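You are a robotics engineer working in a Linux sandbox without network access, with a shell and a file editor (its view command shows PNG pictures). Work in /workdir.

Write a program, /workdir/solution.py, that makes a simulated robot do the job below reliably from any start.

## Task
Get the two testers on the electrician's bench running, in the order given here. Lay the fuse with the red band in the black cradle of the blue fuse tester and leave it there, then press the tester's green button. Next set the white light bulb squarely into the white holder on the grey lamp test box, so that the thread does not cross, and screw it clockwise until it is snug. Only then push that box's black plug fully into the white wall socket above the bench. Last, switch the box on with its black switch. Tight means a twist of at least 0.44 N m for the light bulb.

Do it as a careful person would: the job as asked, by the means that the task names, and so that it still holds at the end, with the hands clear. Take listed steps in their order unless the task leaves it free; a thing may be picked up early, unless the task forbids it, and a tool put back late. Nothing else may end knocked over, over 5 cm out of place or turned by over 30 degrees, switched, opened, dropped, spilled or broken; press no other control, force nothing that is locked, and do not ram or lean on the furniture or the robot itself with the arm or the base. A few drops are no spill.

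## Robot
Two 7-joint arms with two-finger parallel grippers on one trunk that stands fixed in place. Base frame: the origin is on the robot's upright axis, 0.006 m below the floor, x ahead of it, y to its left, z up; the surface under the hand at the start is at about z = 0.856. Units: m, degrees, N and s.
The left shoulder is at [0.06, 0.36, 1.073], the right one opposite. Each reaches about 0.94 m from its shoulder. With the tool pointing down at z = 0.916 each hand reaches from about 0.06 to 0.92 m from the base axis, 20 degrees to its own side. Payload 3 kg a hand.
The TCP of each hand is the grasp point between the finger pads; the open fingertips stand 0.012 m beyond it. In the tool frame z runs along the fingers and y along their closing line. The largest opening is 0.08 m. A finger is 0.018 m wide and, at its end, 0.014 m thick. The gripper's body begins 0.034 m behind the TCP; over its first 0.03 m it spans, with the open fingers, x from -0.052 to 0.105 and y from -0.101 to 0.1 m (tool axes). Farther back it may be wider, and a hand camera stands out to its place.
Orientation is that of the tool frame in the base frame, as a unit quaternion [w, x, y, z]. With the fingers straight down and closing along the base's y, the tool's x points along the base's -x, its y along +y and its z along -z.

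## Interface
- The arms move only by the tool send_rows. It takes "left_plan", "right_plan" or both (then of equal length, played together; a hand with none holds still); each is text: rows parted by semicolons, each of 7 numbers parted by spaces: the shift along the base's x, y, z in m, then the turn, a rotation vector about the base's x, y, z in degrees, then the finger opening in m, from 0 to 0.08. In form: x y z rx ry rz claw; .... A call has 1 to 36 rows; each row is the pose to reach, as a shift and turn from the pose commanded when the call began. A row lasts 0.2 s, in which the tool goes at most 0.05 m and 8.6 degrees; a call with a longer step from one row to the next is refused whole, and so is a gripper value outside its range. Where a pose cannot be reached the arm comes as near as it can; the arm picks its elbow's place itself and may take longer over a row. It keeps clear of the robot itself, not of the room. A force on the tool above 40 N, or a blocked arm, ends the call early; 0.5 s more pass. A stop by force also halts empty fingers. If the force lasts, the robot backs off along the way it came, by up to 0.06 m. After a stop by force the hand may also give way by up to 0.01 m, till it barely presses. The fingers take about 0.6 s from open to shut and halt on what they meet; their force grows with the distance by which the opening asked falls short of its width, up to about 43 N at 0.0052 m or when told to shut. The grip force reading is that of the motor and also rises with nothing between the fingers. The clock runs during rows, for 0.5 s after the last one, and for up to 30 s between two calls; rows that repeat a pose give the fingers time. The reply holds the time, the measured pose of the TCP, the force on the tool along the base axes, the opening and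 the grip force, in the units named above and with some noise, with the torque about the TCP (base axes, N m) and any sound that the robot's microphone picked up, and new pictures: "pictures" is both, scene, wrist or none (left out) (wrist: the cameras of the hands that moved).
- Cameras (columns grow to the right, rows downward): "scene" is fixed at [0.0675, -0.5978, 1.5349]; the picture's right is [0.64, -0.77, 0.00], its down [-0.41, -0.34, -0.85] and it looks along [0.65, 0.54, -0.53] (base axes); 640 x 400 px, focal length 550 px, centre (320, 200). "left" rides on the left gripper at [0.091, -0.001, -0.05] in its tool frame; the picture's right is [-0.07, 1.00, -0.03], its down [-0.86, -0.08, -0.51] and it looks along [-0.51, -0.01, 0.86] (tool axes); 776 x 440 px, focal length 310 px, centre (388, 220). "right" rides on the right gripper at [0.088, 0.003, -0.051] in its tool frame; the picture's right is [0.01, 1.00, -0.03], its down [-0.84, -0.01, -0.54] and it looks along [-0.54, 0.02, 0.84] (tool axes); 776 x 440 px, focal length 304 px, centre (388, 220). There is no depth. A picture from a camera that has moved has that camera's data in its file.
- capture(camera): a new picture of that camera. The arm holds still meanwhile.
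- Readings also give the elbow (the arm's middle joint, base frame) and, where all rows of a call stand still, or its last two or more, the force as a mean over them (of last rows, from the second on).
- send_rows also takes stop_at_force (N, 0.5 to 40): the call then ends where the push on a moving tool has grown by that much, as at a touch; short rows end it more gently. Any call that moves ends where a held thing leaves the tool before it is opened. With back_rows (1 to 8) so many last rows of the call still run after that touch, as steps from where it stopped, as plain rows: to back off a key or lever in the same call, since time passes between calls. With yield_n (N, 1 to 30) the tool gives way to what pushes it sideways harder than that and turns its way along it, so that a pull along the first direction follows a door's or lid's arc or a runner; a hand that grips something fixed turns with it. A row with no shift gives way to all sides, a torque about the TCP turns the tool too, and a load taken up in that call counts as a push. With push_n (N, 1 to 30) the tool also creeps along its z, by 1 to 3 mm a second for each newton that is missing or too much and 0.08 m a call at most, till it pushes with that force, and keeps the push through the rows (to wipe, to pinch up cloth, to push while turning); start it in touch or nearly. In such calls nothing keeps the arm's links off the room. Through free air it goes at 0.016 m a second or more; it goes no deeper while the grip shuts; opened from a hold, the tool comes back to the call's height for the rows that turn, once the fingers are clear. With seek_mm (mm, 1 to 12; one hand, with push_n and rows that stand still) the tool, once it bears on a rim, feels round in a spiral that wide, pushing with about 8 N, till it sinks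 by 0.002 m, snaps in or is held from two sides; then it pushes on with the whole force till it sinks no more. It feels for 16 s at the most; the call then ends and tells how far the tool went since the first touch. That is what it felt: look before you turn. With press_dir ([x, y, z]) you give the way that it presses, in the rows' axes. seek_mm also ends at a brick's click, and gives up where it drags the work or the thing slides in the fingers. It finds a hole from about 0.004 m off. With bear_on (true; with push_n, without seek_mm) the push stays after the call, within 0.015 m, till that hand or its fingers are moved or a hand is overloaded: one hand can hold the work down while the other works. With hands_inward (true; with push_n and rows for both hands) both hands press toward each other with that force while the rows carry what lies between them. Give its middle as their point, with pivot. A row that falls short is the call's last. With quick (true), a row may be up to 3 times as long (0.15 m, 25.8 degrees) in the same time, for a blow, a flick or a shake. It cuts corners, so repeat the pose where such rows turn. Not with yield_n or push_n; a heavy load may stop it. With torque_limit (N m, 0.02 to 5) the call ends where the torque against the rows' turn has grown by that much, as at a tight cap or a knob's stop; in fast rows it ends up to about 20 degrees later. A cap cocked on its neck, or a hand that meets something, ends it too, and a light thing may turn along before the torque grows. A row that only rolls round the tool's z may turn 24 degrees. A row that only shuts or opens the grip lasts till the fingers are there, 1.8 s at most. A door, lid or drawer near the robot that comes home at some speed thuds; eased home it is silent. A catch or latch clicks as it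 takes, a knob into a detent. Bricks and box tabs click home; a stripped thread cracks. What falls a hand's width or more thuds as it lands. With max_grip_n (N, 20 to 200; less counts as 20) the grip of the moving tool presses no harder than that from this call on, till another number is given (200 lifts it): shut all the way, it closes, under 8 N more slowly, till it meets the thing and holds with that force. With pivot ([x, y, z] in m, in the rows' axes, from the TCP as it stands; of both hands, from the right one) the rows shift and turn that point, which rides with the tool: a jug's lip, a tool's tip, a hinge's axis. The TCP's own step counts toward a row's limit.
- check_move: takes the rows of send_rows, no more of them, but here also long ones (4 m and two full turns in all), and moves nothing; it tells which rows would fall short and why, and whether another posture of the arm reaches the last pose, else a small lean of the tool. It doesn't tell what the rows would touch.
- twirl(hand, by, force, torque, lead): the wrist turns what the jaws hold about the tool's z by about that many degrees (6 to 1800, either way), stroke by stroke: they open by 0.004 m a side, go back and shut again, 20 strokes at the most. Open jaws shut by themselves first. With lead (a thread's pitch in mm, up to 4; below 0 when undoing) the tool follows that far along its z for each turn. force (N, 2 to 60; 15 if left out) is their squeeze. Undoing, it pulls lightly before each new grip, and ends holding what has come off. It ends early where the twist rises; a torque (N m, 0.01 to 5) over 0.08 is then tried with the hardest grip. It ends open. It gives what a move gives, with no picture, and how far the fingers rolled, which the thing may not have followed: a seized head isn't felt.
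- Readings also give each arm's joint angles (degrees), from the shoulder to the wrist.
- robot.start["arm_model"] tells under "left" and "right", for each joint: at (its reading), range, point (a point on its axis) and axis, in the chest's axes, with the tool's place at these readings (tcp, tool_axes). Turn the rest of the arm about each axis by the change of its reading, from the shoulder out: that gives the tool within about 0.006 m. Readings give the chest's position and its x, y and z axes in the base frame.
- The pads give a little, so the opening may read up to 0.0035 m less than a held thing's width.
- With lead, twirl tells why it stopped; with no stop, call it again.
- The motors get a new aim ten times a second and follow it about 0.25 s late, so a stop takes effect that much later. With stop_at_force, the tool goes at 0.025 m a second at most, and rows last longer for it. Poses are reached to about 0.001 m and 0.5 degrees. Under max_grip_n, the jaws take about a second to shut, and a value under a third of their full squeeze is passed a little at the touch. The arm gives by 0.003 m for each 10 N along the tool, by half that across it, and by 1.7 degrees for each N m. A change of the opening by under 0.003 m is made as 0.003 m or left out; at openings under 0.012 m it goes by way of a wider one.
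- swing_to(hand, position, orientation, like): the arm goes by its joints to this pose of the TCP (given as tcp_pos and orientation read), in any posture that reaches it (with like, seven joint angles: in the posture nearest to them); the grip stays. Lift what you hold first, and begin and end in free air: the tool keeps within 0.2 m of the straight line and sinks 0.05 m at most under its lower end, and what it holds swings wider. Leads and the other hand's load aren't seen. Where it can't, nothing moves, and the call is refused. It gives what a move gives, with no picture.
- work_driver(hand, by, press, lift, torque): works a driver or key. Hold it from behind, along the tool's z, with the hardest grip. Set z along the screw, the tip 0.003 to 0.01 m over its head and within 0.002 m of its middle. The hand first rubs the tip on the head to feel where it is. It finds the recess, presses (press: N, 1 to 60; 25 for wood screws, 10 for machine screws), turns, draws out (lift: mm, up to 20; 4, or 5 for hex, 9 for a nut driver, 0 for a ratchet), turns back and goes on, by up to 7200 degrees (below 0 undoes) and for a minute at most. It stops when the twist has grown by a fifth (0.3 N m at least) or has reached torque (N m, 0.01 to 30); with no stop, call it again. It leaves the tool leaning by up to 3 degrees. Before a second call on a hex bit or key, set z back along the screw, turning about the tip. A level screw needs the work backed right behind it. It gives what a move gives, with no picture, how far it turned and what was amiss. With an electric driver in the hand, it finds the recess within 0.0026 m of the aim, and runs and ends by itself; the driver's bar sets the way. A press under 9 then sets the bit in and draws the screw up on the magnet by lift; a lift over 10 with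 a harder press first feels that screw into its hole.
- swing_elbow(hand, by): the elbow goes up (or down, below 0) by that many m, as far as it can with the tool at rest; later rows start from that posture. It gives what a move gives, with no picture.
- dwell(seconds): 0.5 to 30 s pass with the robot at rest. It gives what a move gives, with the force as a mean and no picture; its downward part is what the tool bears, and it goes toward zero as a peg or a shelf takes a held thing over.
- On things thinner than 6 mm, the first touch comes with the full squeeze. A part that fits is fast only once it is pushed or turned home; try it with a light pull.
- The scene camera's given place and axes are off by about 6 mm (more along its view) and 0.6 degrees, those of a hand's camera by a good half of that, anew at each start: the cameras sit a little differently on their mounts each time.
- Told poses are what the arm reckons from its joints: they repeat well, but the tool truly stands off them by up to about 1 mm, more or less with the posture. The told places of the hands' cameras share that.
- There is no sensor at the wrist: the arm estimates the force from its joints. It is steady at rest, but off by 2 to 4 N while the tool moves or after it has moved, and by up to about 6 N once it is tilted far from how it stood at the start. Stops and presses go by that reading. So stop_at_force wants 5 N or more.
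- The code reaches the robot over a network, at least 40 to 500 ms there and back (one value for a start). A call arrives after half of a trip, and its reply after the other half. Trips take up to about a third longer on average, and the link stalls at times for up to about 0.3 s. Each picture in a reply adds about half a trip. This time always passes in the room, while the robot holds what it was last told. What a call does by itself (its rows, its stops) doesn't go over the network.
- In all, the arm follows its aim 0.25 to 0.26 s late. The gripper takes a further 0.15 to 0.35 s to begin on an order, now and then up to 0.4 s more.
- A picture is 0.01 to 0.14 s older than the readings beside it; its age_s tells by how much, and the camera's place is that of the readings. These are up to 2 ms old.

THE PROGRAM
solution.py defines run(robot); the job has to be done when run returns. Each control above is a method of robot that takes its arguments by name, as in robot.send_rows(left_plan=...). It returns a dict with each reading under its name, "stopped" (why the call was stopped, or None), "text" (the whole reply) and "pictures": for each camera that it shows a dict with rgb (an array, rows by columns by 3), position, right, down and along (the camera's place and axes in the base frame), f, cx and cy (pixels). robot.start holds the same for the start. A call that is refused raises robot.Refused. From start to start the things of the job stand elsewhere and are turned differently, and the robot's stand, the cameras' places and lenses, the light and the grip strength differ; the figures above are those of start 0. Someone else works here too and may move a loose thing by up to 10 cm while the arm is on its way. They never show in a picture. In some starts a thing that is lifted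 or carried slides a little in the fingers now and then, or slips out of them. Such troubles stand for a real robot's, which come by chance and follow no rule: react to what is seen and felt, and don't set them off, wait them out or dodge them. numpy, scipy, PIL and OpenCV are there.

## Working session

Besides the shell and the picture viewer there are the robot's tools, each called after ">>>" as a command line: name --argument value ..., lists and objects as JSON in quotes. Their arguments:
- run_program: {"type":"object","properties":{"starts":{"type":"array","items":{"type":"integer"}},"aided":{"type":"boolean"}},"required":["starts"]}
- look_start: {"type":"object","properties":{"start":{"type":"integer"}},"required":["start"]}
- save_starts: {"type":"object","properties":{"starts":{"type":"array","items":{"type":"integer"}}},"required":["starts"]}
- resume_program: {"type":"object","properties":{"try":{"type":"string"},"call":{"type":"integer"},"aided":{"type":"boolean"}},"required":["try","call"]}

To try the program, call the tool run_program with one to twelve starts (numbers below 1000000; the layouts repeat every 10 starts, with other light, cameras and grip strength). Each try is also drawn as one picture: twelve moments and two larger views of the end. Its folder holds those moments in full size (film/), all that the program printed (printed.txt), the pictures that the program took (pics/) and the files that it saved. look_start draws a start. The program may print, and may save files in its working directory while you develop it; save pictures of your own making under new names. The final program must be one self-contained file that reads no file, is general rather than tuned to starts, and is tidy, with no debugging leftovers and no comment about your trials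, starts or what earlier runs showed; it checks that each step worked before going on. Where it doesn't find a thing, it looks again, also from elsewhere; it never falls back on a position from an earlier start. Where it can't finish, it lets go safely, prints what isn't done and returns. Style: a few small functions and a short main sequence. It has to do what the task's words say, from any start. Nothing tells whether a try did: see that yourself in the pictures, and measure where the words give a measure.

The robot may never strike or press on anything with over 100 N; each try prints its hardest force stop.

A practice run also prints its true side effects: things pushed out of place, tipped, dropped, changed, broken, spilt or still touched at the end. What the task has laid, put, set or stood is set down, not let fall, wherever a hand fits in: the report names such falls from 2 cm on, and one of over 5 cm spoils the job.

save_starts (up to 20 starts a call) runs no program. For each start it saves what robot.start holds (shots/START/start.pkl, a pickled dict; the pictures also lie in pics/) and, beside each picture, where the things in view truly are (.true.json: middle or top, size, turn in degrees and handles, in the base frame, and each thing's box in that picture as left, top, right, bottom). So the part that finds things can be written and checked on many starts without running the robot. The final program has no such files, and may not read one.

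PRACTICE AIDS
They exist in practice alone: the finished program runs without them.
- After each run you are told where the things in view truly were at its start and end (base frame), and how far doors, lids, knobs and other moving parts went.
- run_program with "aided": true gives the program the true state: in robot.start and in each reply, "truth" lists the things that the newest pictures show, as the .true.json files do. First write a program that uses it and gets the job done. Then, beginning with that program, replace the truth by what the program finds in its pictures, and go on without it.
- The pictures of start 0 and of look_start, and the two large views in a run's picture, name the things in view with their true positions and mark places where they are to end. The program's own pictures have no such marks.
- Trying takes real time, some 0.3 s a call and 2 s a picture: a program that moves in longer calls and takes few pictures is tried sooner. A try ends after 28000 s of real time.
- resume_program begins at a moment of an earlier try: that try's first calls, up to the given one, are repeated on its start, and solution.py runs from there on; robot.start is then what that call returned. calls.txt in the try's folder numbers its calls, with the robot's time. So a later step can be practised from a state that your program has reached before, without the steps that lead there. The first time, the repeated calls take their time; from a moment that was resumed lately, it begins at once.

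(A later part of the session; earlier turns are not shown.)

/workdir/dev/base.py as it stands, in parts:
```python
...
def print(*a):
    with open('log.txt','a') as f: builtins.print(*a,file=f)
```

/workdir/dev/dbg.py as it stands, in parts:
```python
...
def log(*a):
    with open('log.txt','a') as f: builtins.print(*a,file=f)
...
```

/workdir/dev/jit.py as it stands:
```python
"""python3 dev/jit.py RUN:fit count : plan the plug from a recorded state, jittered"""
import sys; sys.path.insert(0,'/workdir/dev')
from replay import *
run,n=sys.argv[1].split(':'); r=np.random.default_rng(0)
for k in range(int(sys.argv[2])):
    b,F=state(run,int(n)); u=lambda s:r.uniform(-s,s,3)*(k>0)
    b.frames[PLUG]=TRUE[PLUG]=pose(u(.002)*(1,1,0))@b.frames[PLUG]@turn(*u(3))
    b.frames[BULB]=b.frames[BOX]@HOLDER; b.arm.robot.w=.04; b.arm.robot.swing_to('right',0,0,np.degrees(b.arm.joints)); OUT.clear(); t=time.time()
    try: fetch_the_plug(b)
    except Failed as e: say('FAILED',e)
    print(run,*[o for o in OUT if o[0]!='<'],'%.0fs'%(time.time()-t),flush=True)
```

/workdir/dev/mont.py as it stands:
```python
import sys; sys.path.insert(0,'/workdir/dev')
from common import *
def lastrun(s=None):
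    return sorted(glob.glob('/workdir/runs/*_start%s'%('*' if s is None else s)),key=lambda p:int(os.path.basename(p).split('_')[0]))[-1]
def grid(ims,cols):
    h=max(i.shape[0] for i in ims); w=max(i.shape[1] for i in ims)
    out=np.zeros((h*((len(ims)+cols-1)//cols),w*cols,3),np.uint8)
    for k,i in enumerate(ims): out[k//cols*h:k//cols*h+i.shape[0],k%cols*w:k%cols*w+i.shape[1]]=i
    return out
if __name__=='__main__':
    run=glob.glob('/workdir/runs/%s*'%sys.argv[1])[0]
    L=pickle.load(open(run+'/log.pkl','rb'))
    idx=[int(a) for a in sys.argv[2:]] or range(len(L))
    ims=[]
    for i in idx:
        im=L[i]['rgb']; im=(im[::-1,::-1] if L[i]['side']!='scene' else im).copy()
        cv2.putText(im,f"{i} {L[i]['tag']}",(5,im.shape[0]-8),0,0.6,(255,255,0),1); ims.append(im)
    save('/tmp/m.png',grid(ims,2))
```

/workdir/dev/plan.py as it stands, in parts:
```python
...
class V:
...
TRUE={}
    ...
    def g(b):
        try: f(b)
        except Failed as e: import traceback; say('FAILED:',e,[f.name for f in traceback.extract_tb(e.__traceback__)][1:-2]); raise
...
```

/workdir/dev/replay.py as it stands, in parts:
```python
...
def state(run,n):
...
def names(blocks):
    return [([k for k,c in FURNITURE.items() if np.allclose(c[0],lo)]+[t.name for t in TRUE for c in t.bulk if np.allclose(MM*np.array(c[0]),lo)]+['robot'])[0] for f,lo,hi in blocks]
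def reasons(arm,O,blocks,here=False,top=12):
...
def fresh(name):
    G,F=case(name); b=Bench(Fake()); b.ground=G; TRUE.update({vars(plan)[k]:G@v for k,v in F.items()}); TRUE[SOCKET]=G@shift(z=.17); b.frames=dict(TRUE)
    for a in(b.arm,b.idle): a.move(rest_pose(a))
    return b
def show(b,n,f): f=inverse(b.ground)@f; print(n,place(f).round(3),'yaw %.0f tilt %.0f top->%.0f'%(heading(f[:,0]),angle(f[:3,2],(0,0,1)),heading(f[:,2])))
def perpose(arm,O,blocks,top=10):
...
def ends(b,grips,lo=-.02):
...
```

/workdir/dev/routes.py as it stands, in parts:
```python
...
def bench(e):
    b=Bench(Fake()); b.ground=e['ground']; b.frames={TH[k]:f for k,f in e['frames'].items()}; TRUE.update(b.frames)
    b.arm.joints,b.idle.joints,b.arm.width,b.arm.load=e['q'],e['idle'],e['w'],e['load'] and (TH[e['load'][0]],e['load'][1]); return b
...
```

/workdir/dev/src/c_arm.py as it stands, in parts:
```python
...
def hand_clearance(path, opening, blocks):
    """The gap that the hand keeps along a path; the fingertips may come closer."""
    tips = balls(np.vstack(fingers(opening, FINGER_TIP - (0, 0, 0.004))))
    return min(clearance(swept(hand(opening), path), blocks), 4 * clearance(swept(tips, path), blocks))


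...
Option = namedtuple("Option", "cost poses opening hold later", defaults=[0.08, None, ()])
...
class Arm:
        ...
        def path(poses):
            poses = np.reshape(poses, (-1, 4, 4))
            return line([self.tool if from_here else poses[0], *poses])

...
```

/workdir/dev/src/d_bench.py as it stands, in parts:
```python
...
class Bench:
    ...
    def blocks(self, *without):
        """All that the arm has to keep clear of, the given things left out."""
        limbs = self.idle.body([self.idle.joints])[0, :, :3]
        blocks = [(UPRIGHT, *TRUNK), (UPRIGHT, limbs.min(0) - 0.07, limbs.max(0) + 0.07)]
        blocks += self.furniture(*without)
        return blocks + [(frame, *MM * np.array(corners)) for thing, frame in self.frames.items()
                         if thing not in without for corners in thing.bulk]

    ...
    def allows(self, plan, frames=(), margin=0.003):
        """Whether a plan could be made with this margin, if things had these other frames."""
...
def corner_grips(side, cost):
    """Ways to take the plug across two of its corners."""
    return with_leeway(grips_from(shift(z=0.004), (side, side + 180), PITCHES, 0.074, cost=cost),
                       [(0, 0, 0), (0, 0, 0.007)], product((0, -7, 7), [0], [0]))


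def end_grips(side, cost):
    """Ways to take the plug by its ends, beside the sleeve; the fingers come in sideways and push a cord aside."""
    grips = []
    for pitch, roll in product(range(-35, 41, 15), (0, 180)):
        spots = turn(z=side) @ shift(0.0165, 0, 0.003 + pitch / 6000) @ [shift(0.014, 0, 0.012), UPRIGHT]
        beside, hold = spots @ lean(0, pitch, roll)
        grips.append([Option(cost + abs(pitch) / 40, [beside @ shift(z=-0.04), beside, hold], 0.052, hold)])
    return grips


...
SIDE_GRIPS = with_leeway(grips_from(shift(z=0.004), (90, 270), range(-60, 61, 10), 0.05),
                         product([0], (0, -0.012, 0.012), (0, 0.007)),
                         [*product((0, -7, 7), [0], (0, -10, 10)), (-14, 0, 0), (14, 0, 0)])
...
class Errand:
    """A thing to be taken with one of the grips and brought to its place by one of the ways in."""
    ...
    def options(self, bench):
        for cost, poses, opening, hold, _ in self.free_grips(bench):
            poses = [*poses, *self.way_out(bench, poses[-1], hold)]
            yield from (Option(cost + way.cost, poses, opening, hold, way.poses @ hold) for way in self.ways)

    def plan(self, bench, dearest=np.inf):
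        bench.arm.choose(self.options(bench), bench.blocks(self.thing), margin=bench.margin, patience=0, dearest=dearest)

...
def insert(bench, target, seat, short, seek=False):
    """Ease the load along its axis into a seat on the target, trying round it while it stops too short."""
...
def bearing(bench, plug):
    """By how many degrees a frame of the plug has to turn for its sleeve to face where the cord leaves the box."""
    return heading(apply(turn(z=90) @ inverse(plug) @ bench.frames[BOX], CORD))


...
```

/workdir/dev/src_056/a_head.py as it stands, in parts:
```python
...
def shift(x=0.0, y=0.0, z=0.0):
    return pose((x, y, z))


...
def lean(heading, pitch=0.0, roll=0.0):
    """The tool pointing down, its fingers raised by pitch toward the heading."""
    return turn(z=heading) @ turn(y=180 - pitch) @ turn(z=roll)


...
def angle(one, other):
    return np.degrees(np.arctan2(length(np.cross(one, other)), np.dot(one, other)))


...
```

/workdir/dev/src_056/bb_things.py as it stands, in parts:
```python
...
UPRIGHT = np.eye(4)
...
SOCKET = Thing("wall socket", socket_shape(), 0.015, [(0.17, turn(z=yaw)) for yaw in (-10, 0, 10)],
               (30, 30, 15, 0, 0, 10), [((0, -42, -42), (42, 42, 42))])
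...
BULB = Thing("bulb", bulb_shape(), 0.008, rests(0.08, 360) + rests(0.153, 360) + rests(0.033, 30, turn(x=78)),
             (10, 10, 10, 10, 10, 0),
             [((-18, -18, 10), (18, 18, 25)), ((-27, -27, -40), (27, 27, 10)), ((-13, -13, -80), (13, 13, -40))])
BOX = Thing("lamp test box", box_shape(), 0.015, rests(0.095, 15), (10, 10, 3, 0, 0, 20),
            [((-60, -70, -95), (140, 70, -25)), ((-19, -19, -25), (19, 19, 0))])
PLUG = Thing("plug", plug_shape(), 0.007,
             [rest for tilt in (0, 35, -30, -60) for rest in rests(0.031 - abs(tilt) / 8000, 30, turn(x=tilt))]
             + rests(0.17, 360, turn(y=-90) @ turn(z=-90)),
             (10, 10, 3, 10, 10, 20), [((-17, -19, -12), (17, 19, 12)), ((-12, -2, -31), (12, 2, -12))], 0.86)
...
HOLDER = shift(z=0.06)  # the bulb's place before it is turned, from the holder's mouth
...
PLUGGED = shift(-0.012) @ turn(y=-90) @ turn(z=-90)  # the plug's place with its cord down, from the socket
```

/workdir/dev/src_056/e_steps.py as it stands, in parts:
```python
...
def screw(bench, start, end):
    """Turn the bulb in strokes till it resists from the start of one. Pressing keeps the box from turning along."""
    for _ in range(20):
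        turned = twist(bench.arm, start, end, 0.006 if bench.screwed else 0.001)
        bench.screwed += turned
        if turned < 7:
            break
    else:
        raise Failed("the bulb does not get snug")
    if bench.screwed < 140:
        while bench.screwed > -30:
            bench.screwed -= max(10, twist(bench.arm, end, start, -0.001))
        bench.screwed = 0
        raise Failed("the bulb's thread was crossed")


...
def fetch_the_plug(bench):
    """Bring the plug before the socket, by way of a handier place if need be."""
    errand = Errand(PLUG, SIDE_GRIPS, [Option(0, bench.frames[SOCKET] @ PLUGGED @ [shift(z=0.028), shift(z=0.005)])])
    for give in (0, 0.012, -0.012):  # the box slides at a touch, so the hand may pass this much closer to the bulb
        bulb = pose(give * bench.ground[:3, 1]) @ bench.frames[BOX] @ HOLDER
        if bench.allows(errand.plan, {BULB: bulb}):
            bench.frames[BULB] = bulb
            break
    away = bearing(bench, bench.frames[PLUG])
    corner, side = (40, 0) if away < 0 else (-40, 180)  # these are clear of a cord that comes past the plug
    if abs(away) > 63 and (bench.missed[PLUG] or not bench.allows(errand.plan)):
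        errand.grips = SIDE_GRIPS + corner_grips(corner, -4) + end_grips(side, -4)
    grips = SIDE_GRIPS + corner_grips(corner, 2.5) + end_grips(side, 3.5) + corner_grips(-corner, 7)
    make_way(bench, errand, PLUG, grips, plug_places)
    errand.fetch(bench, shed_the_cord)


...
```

```bash
cd /workdir && A='## plug_in' W=150 dev/lg 059_start27 '^[!.#]' | sed -n 1,45p; cat dev/crop.py dev/pics.py
```

```text
=== 059_start27
## plug_in call 149 cpu 40
.150 swing_to r t 281.8 [0.8593, -0.1789, 1.0229] F [-0.2, -0.7, 0.2] M [-0.05, 0.06, -0.07] w 0.0797 dq 2.9 
.151 swing_to r t 283.2 [0.8746, -0.267, 1.0111] F [1.1, 0.6, -1.8] M [0.01, 0.02, -0.23] w 0.0797 dq 1.2 
.152 swing_to r t 284.3 [0.8713, -0.2738, 0.9996] F [0.4, -0.4, -1.0] M [0.08, -0.07, -0.11] w 0.0797 dq 1.4 
.153 picture 34
.154 swing_to r t 286.4 [0.873, -0.2901, 1.0124] F [0.3, 0.3, -1.3] M [-0.11, -0.16, -0.08] w 0.0797 dq 0.8 
.155 swing_to r t 287.3 [0.8586, -0.2676, 0.9921] F [1.8, 0.6, -0.6] M [-0.13, 0.12, -0.13] w 0.0797 dq 0.3 
.156 swing_to r t 289.2 [0.8423, -0.2411, 0.9819] F [1.5, 0.5, -0.2] M [-0.1, 0.05, -0.26] w 0.0797 dq 1.5 
.157 picture 35
.158 swing_to r t 291.4 [0.8443, -0.2705, 0.9677] F [0.8, 0.9, -0.2] M [-0.05, -0.04, -0.23] w 0.0797 dq 0.9 
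.159 swing_to r t 293.3 [0.8463, -0.3337, 0.9434] F [1.4, -0.1, 0.0] M [-0.07, 0.08, -0.13] w 0.0797 dq 0.5 
.160 swing_to r t 295.3 [0.8449, -0.3527, 0.9289] F [-0.5, -0.1, 0.6] M [-0.02, -0.14, -0.03] w 0.0797 dq 1.3 
.161 swing_to r t 297.2 [0.864, -0.3506, 0.9539] F [-1.0, -0.4, -0.3] M [0.09, -0.01, -0.15] w 0.0797 dq 1.2 
.162 swing_to r t 298.2 [0.8675, -0.3524, 0.9584] F [0.1, -0.3, -0.6] M [0.14, 0.02, -0.21] w 0.0797 dq 3.6 
.163 picture 36
#27 [163] fit plug sup 0.67 ev 131 err [0.4 -0.1 0.7] yaw -23 tilt 26.6 (true -23 27)
. allows True
. allows True
. allows True
# chose cost 2.5 -12/40/0.1 -> -12/90/1.0 gap 6 37 open 0.050
.164 swing_to r t 303.4 [0.8458, -0.3836, 0.9568] F [0.1, -0.4, -0.4] M [0.17, 0.06, -0.16] w 0.0797 dq 0.8 
.165 swing_to r t 305.4 [0.8339, -0.3019, 0.9383] F [-0.5, -1.0, -0.7] M [0.07, -0.16, -0.09] w 0.0797 dq 0.3 
.166 swing_to r t 306.6 [0.8386, -0.2908, 0.931] F [0.5, -0.2, 0.1] M [-0.02, -0.03, -0.15] w 0.0797 dq 0.5 
.167 swing_to r t 308.2 [0.8813, -0.2753, 0.9461] F [0.6, 1.6, -0.4] M [-0.25, 0.06, -0.29] w 0.0797 dq 1.0 
.168 swing_to r t 309.1 [0.8771, -0.2562, 0.9337] F [1.8, 1.3, -1.5] M [-0.21, 0.11, -0.23] w 0.0797 dq 2.6 
.169 r t 310.9 [0.8769, -0.2551, 0.9339] F [1.7, 1.7, -1.4] M [-0.25, 0.14, -0.27] w 0.0499 
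.170 picture 37
#28 [170] confirm plug sup 0.58 ev 36 err [0.8 -1.1 0.] yaw -23 tilt 26.6 (true -23 27)
.171 r t 317.0 [0.8984, -0.2569, 0.8896] F [-3.8, 2.2, 1.4] M [-0.05, 0.17, -0.03] w 0.0502 {'force': 9} 
.172 r t 319.2 [0.8994, -0.2589, 0.8888] F [-0.8, 1.9, -1.3] M [-0.32, 0.01, -0.19] w 0.0 
.173 r t 320.6 [0.9001, -0.2587, 0.9009] F [0.4, 0.7, -1.5] M [-0.32, 0.01, -0.14] w 0.0 
.174 picture 38
#! FAILED the plug is not in the hand
.175 r t 322.3 [0.9001, -0.2585, 0.9008] F [0.4, 0.7, -1.5] M [-0.31, 0.02, -0.14] w 0.0161 
.176 r t 323.9 [0.8549, -0.2496, 0.9537] F [0.9, 0.9, -1.8] M [-0.24, 0.0, -0.11] w 0.0161 
## plug_in call 176 cpu 44
.177 swing_to r t 325.2 [0.8599, -0.2608, 0.9677] F [0.3, 0.5, -1.2] M [-0.2, -0.09, -0.2] w 0.0161 dq 0.5 
.178 swing_to r t 326.7 [0.8609, -0.2737, 0.9671] F [1.5, 0.5, -0.5] M [-0.07, 0.09, -0.09] w 0.0161 dq 1.0 
.179 swing_to r t 328.3 [0.8598, -0.2841, 0.9662] F [1.9, 0.5, -1.9] M [-0.05, 0.0, -0.18] w 0.0161 dq 0.9 
.180 swing_to r t 330.0 [0.8586, -0.2772, 0.9843] F [0.8, 0.4, -0.5] M [-0.1, 0.03, -0.15] w 0.0161 dq 0.2 
.181 swing_to r t 331.8 [0.8558, -0.2663, 1.0025] F [1.4, 0.8, -1.2] M [-0.14, 0.04, 0.01] w 0.0161 dq 2.5 
.182 swing_to r t 333.4 [0.8554, -0.2716, 1.002] F [-0.2, -1.1, 0.5] M [0.08, -0.06, -0.1] w 0.0161 dq 0.2 
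.183 r t 335.4 [0.8554, -0.2716, 1.0019] F [-0.3, -0.9, 0.2] M [0.06, -0.08, -0.1] w 0.08 
.184 picture 39
"""python3 dev/crop.py HALF RUN fit.. -> /tmp/m.png, crops round the fitted thing, brightened"""
import sys; sys.path.insert(0,'/workdir/dev')
from vis import *
ims=[]; H=int(sys.argv[1])
for a in sys.argv[2:]:
    if 'start' in a: d=glob.glob('/workdir/runs/%s*'%a)[0]; L=pickle.load(open(d+'/log.pkl','rb')); F=pickle.load(open(d+'/fits.pkl','rb')); continue
    for k,c in F[int(a)][3]:
        u,v=View(L[k],c).project(place(F[int(a)][2])); im=cv2.getRectSubPix(np.ascontiguousarray(L[k]['rgb']),(2*H,int(1.5*H)),(float(u),float(v)))
        im=np.uint8(255*(im/255)**.6); im=cv2.resize(im[::-1,::-1] if L[k]['down'][2]>0 or (abs(L[k]['down'][2])<.3 and L[k]['down'][0]>0) else im,(400,300),interpolation=cv2.INTER_CUBIC)
        cv2.putText(im,f"#{a} p{k}",(5,290),0,0.5,(255,255,0),1); ims.append(im)
save('/tmp/m.png',grid(ims,min(3,len(ims))))
"""python3 dev/pics.py RUN pic.. (fN = first picture of fit N) -> /tmp/m.png, upright, small"""
import sys; sys.path.insert(0,'/workdir/dev')
from mont import *
ims=[]
for a in sys.argv[1:]:
    if 'start' in a: d=glob.glob('/workdir/runs/%s*'%a)[0]; L=pickle.load(open(d+'/log.pkl','rb')); F=pickle.load(open(d+'/fits.pkl','rb')); continue
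    for k in ([k for k,c in F[int(a[1:])][3]] if a[0]=='f' else [int(a)]):
        im=L[k]['rgb']; im=cv2.resize(im[::-1,::-1] if L[k]['down'][2]>0 or (abs(L[k]['down'][2])<.3 and L[k]['down'][0]>0) else im,(466,264),interpolation=cv2.INTER_AREA)
        cv2.putText(im,f"{a} p{k} {L[k]['tag']}",(5,255),0,0.5,(255,255,0),1); ims.append(im)
save('/tmp/m.png',grid(ims,min(3,len(ims))))
```

```bash
cd /workdir && python3 dev/crop.py 110 059_start27 27 28 36
```

```text
(no output)
```

View /tmp/m.png

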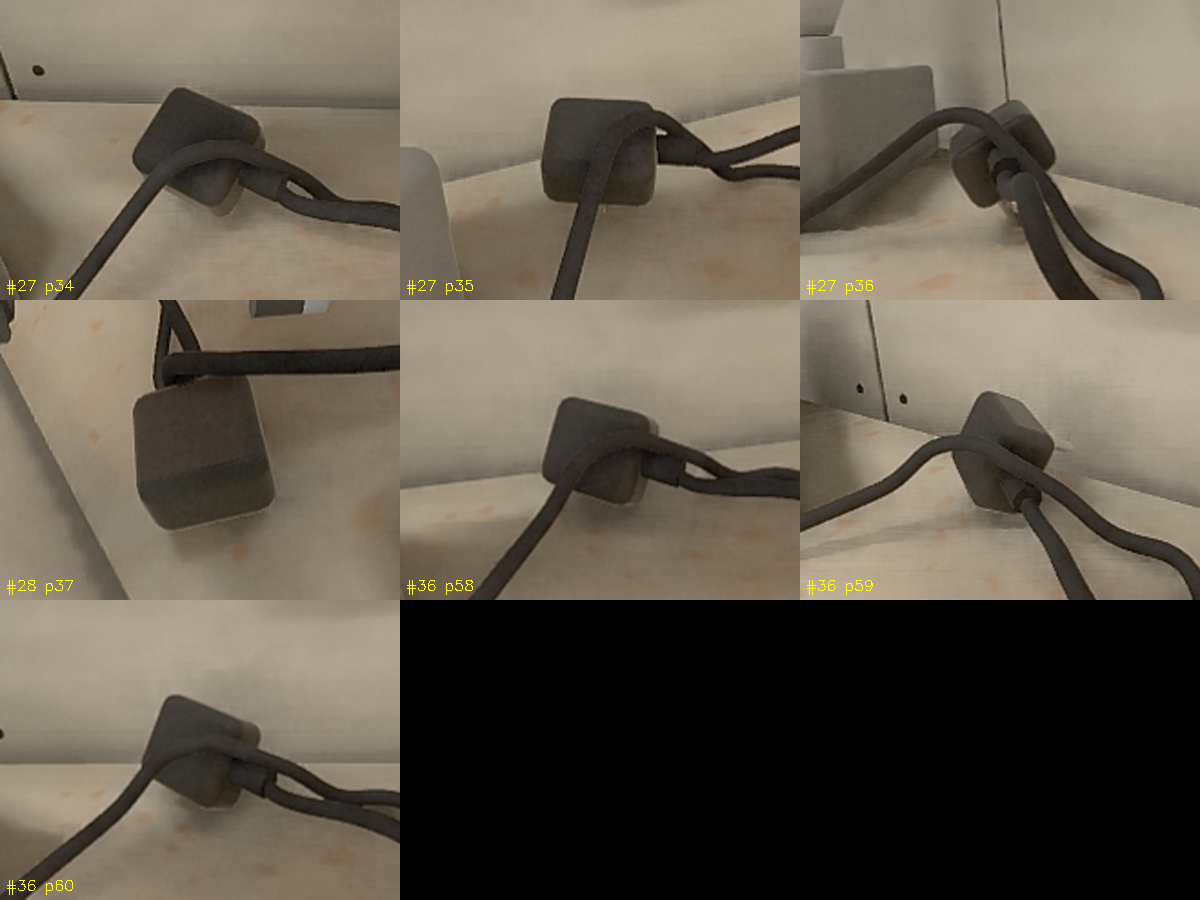

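```bash
cd /workdir && cat > /tmp/costs.py <<'E'
import sys; sys.path.insert(0,'/workdir/dev')
from replay import *
def first_plug(run):
    d=glob.glob('/workdir/runs/%s'%run)[0]; on=False
    for l in open(d+'/log.txt'):
        on|=l.startswith('## plug_in')
        if on and ' fit plug' in l: return int(l[1:].split()[0])
def least(b,grips):
    e=Errand(PLUG,grips,[Option(0,b.frames[SOCKET]@PLUGGED@[shift(z=0.028),shift(z=0.005)])])
    lo,hi=-5,30
    if not b.allows(e.plan): return None
    for _ in range(6):
        m=(lo+hi)/2
        if b.allows(partial(e.plan,dearest=m)): hi=m
        else: lo=m
    return round(hi,1)
for run in sys.argv[1:]:
    n=first_plug(run)
    if n is None: continue
    b,F=state(run,n); b.frames[BULB]=b.frames[BOX]@HOLDER; away=bearing(b,b.frames[PLUG]); corner,side=(40,0) if away<0 else (-40,180)
    out=[]
    for lw in (8,0):
        plan.LONG_WAY=lw; out.append([least(b,g) for g in (SIDE_GRIPS,corner_grips(corner,0),end_grips(side,0))])
    print(run,'bearing %.0f tilt %.0f'%(away,angle(b.frames[PLUG][:3,2],(0,0,1))),*out,flush=True)
E
ls -d runs/0[345]* | sed 's/runs\///' | tr '\n' ' '; echo; printf '%s\n' 059_start27 059_start7 047_start17 047_start27 044_start16 038_start6 041_start8 040_start8 038_start8 041_start1 040_start1 044_start5 038_start9 | timeout 560 xargs -P2 -n1 python3 /tmp/costs.py
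```

```text
030_start3 031_start3 032_start3 033_start8 034_start3 034_start6 035_start3 035_start6 036_start3 037_start3 038_start0 038_start3 038_start6 038_start8 038_start9 039_start1 039_start4 039_start7 039_start8 040_start1 040_start4 040_start7 040_start8 041_start1 041_start4 041_start7 041_start8 042_start14 042_start7 043_start14 043_start7 044_start16 044_start2 044_start5 044_start7 045_start7 046_start7 047_start17 047_start24 047_start27 047_start34 048_start17 049_start17 050_start17 051_start17 052_start17 053_start17 054_start17 055_start17 056_start17 057_start17 058_start17 059_start14 059_start27 059_start4 059_start7 
059_start7 bearing -100 tilt 17 [None, None, 11.4] [None, None, 3.8]
047_start17 bearing -99 tilt 15 [None, None, 10.9] [None, None, 2.7]
047_start27 bearing -98 tilt 16 [None, None, 11.4] [None, None, 3.2]
059_start27 bearing -98 tilt 27 [7.6, None, 11.4] [7.0, None, 3.8]
044_start16 bearing -122 tilt 4 [6.5, None, None] [6.5, None, None]
038_start6 bearing -123 tilt 3 [5.9, None, None] [5.9, None, None]
041_start8 bearing -108 tilt 1 [10.9, None, None] [10.9, None, None]
040_start8 bearing -109 tilt 1 [10.9, None, None] [10.9, None, None]
038_start8 bearing -108 tilt 1 [10.9, None, None] [10.9, None, None]
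041_start1 bearing -77 tilt 2 [13.0, 7.0, None] [13.0, 5.4, None]
040_start1 bearing -77 tilt 2 [13.6, 7.0, None] [13.6, 5.4, None]
038_start9 bearing 70 tilt 2 [4.3, None, 6.5] [4.3, None, 4.3]
044_start5 bearing 95 tilt 2 [4.3, 4.8, 2.7] [3.8, 3.2, 2.7]
```

```bash
cd /workdir && python3 - <<'E'
import sys; sys.path.insert(0,'dev'); from sub import *
sub('e','''    away = bearing(bench, bench.frames[PLUG])
''','''    away, leans = bearing(bench, bench.frames[PLUG]), bench.frames[PLUG][2, 2] < 0.99
''')
sub('e','''(bench.missed[PLUG] or not bench.allows(errand.plan)):
        errand.grips = SIDE_GRIPS + corner_grips(corner, -4) + end_grips(side, -4)''','''(leans or bench.missed[PLUG] or not bench.allows(errand.plan)):
        errand.grips = SIDE_GRIPS + corner_grips(corner, -8) + end_grips(side, -8)''')
sub('e','0.006 if bench.screwed','0.008 if bench.screwed')
E
cat > /tmp/w.py <<'E'
import sys; sys.path.insert(0,'/workdir/dev')
from replay import *
b,F=state('059_start27',36); b.frames[BULB]=TRUE[BULB]=b.frames[BOX]@HOLDER
show(b,'plug',b.frames[PLUG]); show(b,'box',b.frames[BOX]); print(bearing(b,b.frames[PLUG]))
bl=b.blocks(PLUG); N=names(bl)
for name,G in (('end0',end_grips(0,0)),('end180',end_grips(180,0)),('c40',corner_grips(40,0)),('c-40',corner_grips(-40,0)),('side',SIDE_GRIPS)):
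    e=Errand(PLUG,G,[Option(0,[UPRIGHT])]); O=list(e.options(b)); print(name,len(O))
    if O: reasons(b.arm,O,bl,top=5)
    else: perpose(b.arm,[g._replace(poses=b.frames[PLUG]@g.poses) for v in G for g in v],bl,3)
E
python3 /tmp/w.py & timeout 500 python3 dev/jit.py 059_start27:27 4; wait
```

```text
plug [-0.013  0.057  0.024] yaw -46 tilt 61 top->154
box [-0.081  0.274  0.095] yaw -119 tilt 0 top->0
-84.496287174778
end0 0
  c0.9 -11/27/-0.4>-11/27/-0.4 limbs 76 -1000 ['0wall s', '-2lamp t']
  c0.5 -19/42/-0.6>-19/42/-0.6 limbs 93 57 ['-4lamp t', '-7lamp t']
  c0.1 -23/56/-0.8>-23/56/-0.8 limbs 78 44 ['-8lamp t', '-20bench']
end180 0
  c1.0 -7/23/+0.4>-7/23/+0.4 limbs 96 59 ['-33bench', '-33bench']
  c1.0 -7/23/-0.4>-7/23/-0.4 limbs 96 60 ['-33bench', '-33bench']
  c0.6 -17/37/+0.6>-17/37/+0.6 limbs 82 51 ['-42bench', '-42bench']
c40 0
  c2.0 -81/27/-0.1>-81/27/-0.1 limbs -1000 -1000 ['-8drawer']
  c1.8 -62/31/-0.3>-62/31/-0.3 limbs -1000 -1000 ['-9bench']
  c1.6 -39/33/-0.4>-39/33/-0.4 limbs 60 -1000 ['-10lamp t']
c-40 0
  c2.9 37/35/+0.0>37/35/+0.0 limbs 83 85 ['-25bench']
  c2.9 37/35/-0.0>37/35/-0.0 limbs 84 85 ['-25bench']
  c2.6 20/36/-0.1>20/36/-0.1 limbs 86 71 ['-29bench']
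side 0
  c5.0 -8/50/-0.2>-8/50/-0.2 limbs 62 37 ['-19bench']
  c5.0 -8/50/+0.2>-8/50/+0.2 limbs 62 37 ['-19bench']
  c4.8 -20/48/-0.1>-20/48/-0.1 limbs 76 53 ['-19lamp t']
059_start27 [c-7.8 -11/36/-0.6>-8/90/-0.0 gap15/40 o52 0s] shed -18 46/71/+0.2 6s
059_start27 [c-7.8 -7/35/-0.5>-8/90/-0.0 gap13/40 o52 0s] shed -16 47/71/+0.2 5s
059_start27 [c-7.8 -13/34/-0.6>-8/90/-0.0 gap6/40 o52 0s] shed -18 46/71/+0.2 5s
059_start27 [c-7.8 -14/35/-0.6>-8/90/-0.0 gap6/40 o52 0s] shed -19 46/71/+0.2 5s
```

```bash
cd /workdir && dev/mk && echo built && dev/pp all 0 1 2 3 4 5 6 7 8 9 | sed 's/<[^>]*> //g' | cut -c1-330
```

```text
built
ok  0 all first 12 [c1.6 30/30/-0.5>-63/30/-0.5 gap34/18 o80 2s] [c0.8 62/30/-0.5>7/60/+0.9 gap27/33 o50 1s] shed 3 62/30/-0.5 [c0.1 97/45/+0.7>97/9/+0.2 gap13 o30 0s] calls 95 8s
ok  1 all first 11 [c3.0 90/50/-0.8>-22/50/-0.8 gap29/14 o80 2s] [c6.5 -7/24/+0.3>-17/109/+0.9 gap8/7 o50 0s] shed -3 -31/62/+0.8 [c0.0 -17/40/+0.6>-17/4/+0.1 gap14 o30 0s] calls 97 16s
ok  2 all first 13 [c1.4 60/20/-0.3>-8/20/-0.3 gap59/19 o80 2s] [c0.5 -51/0/-0.0>-66/0/-0.0 gap56/27 o50 1s] put plug [-0.19 -0.14] -150 [c0.8 114/30/+0.5>-6/60/-0.9 gap37/18 o50 0s] shed 1 114/30/+0.5 [c0.0 -88/40/+0.6>-88/4/+0.1 gap14 o30 0s] calls 109 19s
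ok  3 all first 14 [c2.5 90/50/-0.8>36/50/-0.8 gap25/16 o80 2s] [c3.0 40/44/-0.6>-11/60/+0.9 gap8/32 o50 0s] shed 24 40/44/-0.6 [c3.5 26/40/-0.6>21/40/-0.6 gap15 o80 2s] slide -5deg [-0.019  0.006] [c1.5 59/43/+0.6>8/15/+0.1 gap11 o30 0s] calls 121 21s
ok  5 all first 11 [c1.6 30/30/-0.5>-58/30/-0.5 gap36/16 o80 3s] [c1.4 -62/21/-0.3>3/70/+0.9 gap11/24 o50 1s] shed 16 -68/14/+0.1 [c0.1 42/45/+0.7>42/9/+0.2 gap13 o30 0s] calls 95 12s
ok  4 all first 12 [c3.2 90/60/-0.9>-21/60/-0.9 gap12/17 o80 1s] [c8.0 6/30/-0.4>-24/30/-0.4 gap19/34 o74 0s] put plug [-0.11  0.01] -16 [c-7.4 27/32/+0.4>-20/90/+0.0 gap24/34 o52 1s] shed -65 -45/51/+0.5 [c0.1 -46/45/+0.7>-46/9/+0.2 gap8 o30 0s] calls 118 25s
ok  6 all first 11 [c1.6 90/30/-0.5>-10/30/-0.5 gap28/27 o80 2s] [c2.2 55/17/-0.2>12/100/-1.0 gap14/10 o50 0s] shed -108 55/17/-0.2 [c5.2 30/20/-0.3>16/20/-0.3 gap17 o80 1s] slide -14deg [-0.019 -0.027] [c0.1 76/45/+0.7>76/9/+0.2 gap11 o30 0s] calls 110 14s
ok  7 all first 12 [c2.4 90/60/-0.9>-37/60/-0.9 gap12/17 o80 2s] [c13.8 63/62/+0.9>18/62/+0.9 gap4/18 o50 0s] put plug [-0.09  0.01] -63 [c-6.6 -15/18/-0.3>2/102/-0.6 gap14/22 o74 1s] shed -11 -18/47/-0.2 [c0.1 -27/45/+0.7>-27/9/+0.2 gap12 o30 0s] calls 128 24s
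ok  9 all first 11 [c1.9 60/30/-0.5>-40/30/-0.5 gap40/11 o80 2s] [c2.1 62/50/+0.8>17/41/-0.6 gap14/17 o50 1s] shed 69 62/50/+0.8 [c0.2 10/30/+0.5>-170/6/-0.1 gap7 o30 0s] calls 100 10s
ok  8 all first 12 [c0.9 60/0/-0.0>-2/0/-0.0 gap28/47 o80 2s] [c5.5 12/41/+0.6>7/50/-0.8 gap8/17 o50 0s] shed -108 12/41/+0.6 [c2.5 68/0/-0.0>63/0/-0.0 gap37 o80 2s] slide -5deg [-0.019 -0.006] [c1.6 74/47/+0.7>37/17/+0.1 gap9 o30 0s] calls 126 44s
```

```bash
cd /workdir && for d in runs/*start7 runs/*start17 runs/*start27; do echo "${d##*/} $(grep -m2 ' fit plug' $d/log.txt 2>/dev/null | sed 's/.*yaw/yaw/' | tr '\n' '|')"; done 2>/dev/null | grep yaw | cut -c1-120; cat > /tmp/w.py <<'E'
import sys; sys.path.insert(0,'/workdir/dev')
from replay import *
for b in (fresh('7'),state('059_start7',27)[0]):
    b.frames[BULB]=TRUE[BULB]=b.frames[BOX]@HOLDER
    show(b,'plug',b.frames[PLUG]); show(b,'box',b.frames[BOX]); print(bearing(b,b.frames[PLUG]))
    bl=b.blocks(PLUG); G=end_grips(0,0)
    e=Errand(PLUG,G,[Option(0,[UPRIGHT])]); O=list(e.options(b)); print(len(O))
    reasons(b.arm,O,bl,top=6); ends(b,G)
E
python3 /tmp/w.py
```

```text
022_start7 yaw -14 tilt 6.3 (true -13 9)|yaw -13 tilt 9.8 (true -13 9)|
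039_start7 yaw -20 tilt 6.2 (true -13 9)|
040_start7 yaw -19 tilt 5.9 (true -13 9)|yaw -19 tilt 15.2 (true -19 16)|
041_start7 yaw -19 tilt 5.9 (true -13 9)|yaw -19 tilt 16.3 (true -19 17)|
042_start7 yaw -18 tilt 3.6 (true -13 9)|yaw -20 tilt 13.4 (true -19 14)|
043_start7 yaw -17 tilt 3.6 (true -13 9)|yaw -18 tilt 16.7 (true -18 18)|
044_start7 yaw -17 tilt 3.5 (true -13 9)|yaw -19 tilt 16.2 (true -19 16)|
045_start7 yaw -59 tilt 3.2 (true -59 2)|yaw -64 tilt 1.9 (true -63 3)|
046_start7 yaw -59 tilt 3.2 (true -59 2)|yaw -86 tilt 90.3 (true -85 90)|
059_start7 yaw -18 tilt 5.1 (true -13 9)|yaw -18 tilt 17.0 (true -19 17)|
047_start17 yaw -21 tilt 6.7 (true -13 9)|yaw -19 tilt 14.9 (true -19 16)|
048_start17 yaw -20 tilt 13.6 (true -19 16)|
049_start17 yaw -20 tilt 13.6 (true -19 16)|
050_start17 yaw -20 tilt 13.8 (true -19 16)|
051_start17 yaw -19 tilt 13.4 (true -19 16)|
052_start17 yaw -19 tilt 13.6 (true -19 16)|
053_start17 yaw -20 tilt 13.8 (true -19 16)|yaw -87 tilt 43.4 (true -88 43)|
054_start17 yaw -20 tilt 13.8 (true -19 16)|
055_start17 yaw -20 tilt 13.2 (true -19 16)|yaw -62 tilt 48.5 (true -63 47)|
056_start17 yaw -20 tilt 13.2 (true -19 16)|yaw -63 tilt 46.8 (true -63 46)|
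057_start17 yaw -20 tilt 13.6 (true -19 16)|yaw -26 tilt 0.6 (true -25 1)|
058_start17 yaw -20 tilt 13.6 (true -19 16)|yaw -87 tilt 90.3 (true -86 90)|
047_start27 yaw -15 tilt 7.7 (true -13 9)|yaw -20 tilt 16.3 (true -20 16)|
059_start27 yaw -16 tilt 10.3 (true -13 9)|yaw -23 tilt 26.6 (true -23 27)|
plug [-0.029  0.07   0.032] yaw -18 tilt 10 top->162
box [-0.068  0.278  0.095] yaw -122 tilt 0 top->0
-102.3175700908523
0
plug [-0.038  0.068  0.032] yaw -22 tilt 17 top->174
box [-0.074  0.275  0.095] yaw -121 tilt 0 top->0
-99.67237978447677
2
  -12/42/-0.7>-12/42/-0.7 {'OK 40/40 limb bench 76 gap 12': 1}
  -8/27/-0.4>-8/27/-0.4 {'hand wall socket 3': 1}
   -12/42/-0.7 -21/90/-0.0 ['13 wall s / 80 lamp t', '38 wall s / 65 drawer', '61 wall s / 70 drawer']
   -8/27/-0.4 -6/90/-0.0 ['16 wall s / 87 lamp t', '40 wall s / 65 drawer', '63 wall s unreach']
```

```bash
cd /workdir && cat > /tmp/w.py <<'E'
import sys; sys.path.insert(0,'/workdir/dev')
from replay import *
def eg(pitch):
    G=[]
    for roll in (0,180):
        spots = shift(0.0165, 0, 0.003 + pitch / 6000) @ [shift(0.014, 0, 0.012), UPRIGHT]
        beside, hold = spots @ lean(0, pitch, roll)
        G.append([Option(0, [beside @ shift(z=-0.04), beside, hold], 0.052, hold)])
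    return G
for name,b in (('nom',fresh('7')),('7',state('059_start7',27)[0]),('17',state('047_start17',28)[0]),('27',state('059_start27',27)[0])):
    b.frames[BULB]=b.frames[BOX]@HOLDER; TRUE.update(b.frames)
    bl=b.blocks(PLUG); N=names(bl); out=[]
    for p in (18,25,29,33,37,40):
        G=eg(p); h=max(([hand_clearance(b.frames[PLUG]@g[0].poses,.052,[x]) for x in bl] for g in G),key=min)
        e=Errand(PLUG,G,[Option(0,b.frames[SOCKET]@PLUGGED@[shift(z=0.028),shift(z=0.005)])])
        out.append('%d: %.0f %s %s'%(p,1000*min(h),N[np.argmin(h)][:5],'OK' if b.allows(e.plan) else '-'))
    print(name,out)
E
python3 /tmp/w.py
```

```text
nom ['18: -5 drawe -', '25: 2 drawe -', '29: 11 wall  OK', '33: 9 wall  OK', '37: 2 bench -', '40: -4 bench -']
7 ['18: 9 drawe OK', '25: 12 bench OK', '29: 5 bench OK', '33: -2 bench -', '37: -9 bench -', '40: -15 bench -']
17 ['18: 5 drawe OK', '25: 12 wall  OK', '29: 8 bench OK', '33: 1 bench -', '37: -6 bench -', '40: -11 bench -']
27 ['18: 8 bench OK', '25: -5 bench -', '29: -12 bench -', '33: -19 bench -', '37: -25 bench -', '40: -30 bench -']
```

```bash
cd /workdir && python3 - <<'E'
import sys; sys.path.insert(0,'dev'); from sub import *
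sub('d','product(range(-35, 41, 15), (0, 180))','product(range(-35, 41, 5), (0, 180))')
E
dev/mk && echo built && dev/pp all 4 7 14 1 | sed 's/<[^>]*> //g' | cut -c1-330; (python3 dev/jit.py 059_start27:27 3 & python3 dev/jit.py 047_start17:28 3; wait)
```

```text
built
ok  7 all first 12 [c2.4 90/60/-0.9>-37/60/-0.9 gap12/17 o80 2s] [c-7.2 -13/40/-0.6>-25/90/-0.0 gap5/37 o52 0s] shed -22 48/71/-0.0 [c0.1 -27/45/+0.7>-27/9/+0.2 gap12 o30 0s] calls 96 14s
ok  4 all first 12 [c3.2 90/60/-0.9>-21/60/-0.9 gap12/17 o80 1s] [c8.0 6/30/-0.4>-24/30/-0.4 gap19/34 o74 0s] put plug [-0.11  0.01] -16 [c-7.4 27/32/+0.4>-20/90/+0.0 gap24/34 o52 1s] shed -65 -45/51/+0.5 [c0.1 -46/45/+0.7>-46/9/+0.2 gap8 o30 0s] calls 118 30s
ok  14 all first 10 [c2.7 90/60/-0.9>-36/60/-0.9 gap12/17 o80 1s] [c8.0 6/30/-0.4>-24/30/-0.4 gap19/34 o74 0s] put plug [-0.11  0.01] -16 [c-7.8 105/23/+0.2>15/90/-0.0 gap23/36 o52 1s] shed -65 2/36/-0.0 [c0.1 -46/45/+0.7>-46/9/+0.2 gap8 o30 0s] calls 120 28s
ok  1 all first 11 [c3.0 90/50/-0.8>-22/50/-0.8 gap29/14 o80 2s] [c6.5 -7/24/+0.3>-17/109/+0.9 gap8/7 o50 0s] shed -3 -31/62/+0.8 [c0.0 -17/40/+0.6>-17/4/+0.1 gap14 o30 0s] calls 97 16s
047_start17 [c-7.4 -14/40/-0.6>-22/90/-0.0 gap12/38 o52 0s] shed -19 52/70/+0.1 6s
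059_start27 [c-7.6 -12/41/-0.7>-13/90/-0.0 gap13/39 o52 0s] shed -18 41/71/+0.1 6s
059_start27 [c-7.6 -9/40/-0.6>-13/90/-0.0 gap11/39 o52 0s] shed -16 42/70/+0.2 6s
047_start17 [c-7.5 -10/33/-0.5>-17/90/-0.0 gap11/39 o52 0s] shed -16 45/76/-0.2 6s
047_start17 [c-7.2 -16/42/-0.7>-27/90/-0.0 gap10/37 o52 0s] shed -19 46/70/+0.0 5s
059_start27 [c-7.6 -15/39/-0.6>-13/90/-0.0 gap14/39 o52 0s] shed -18 41/71/+0.1 6s
```

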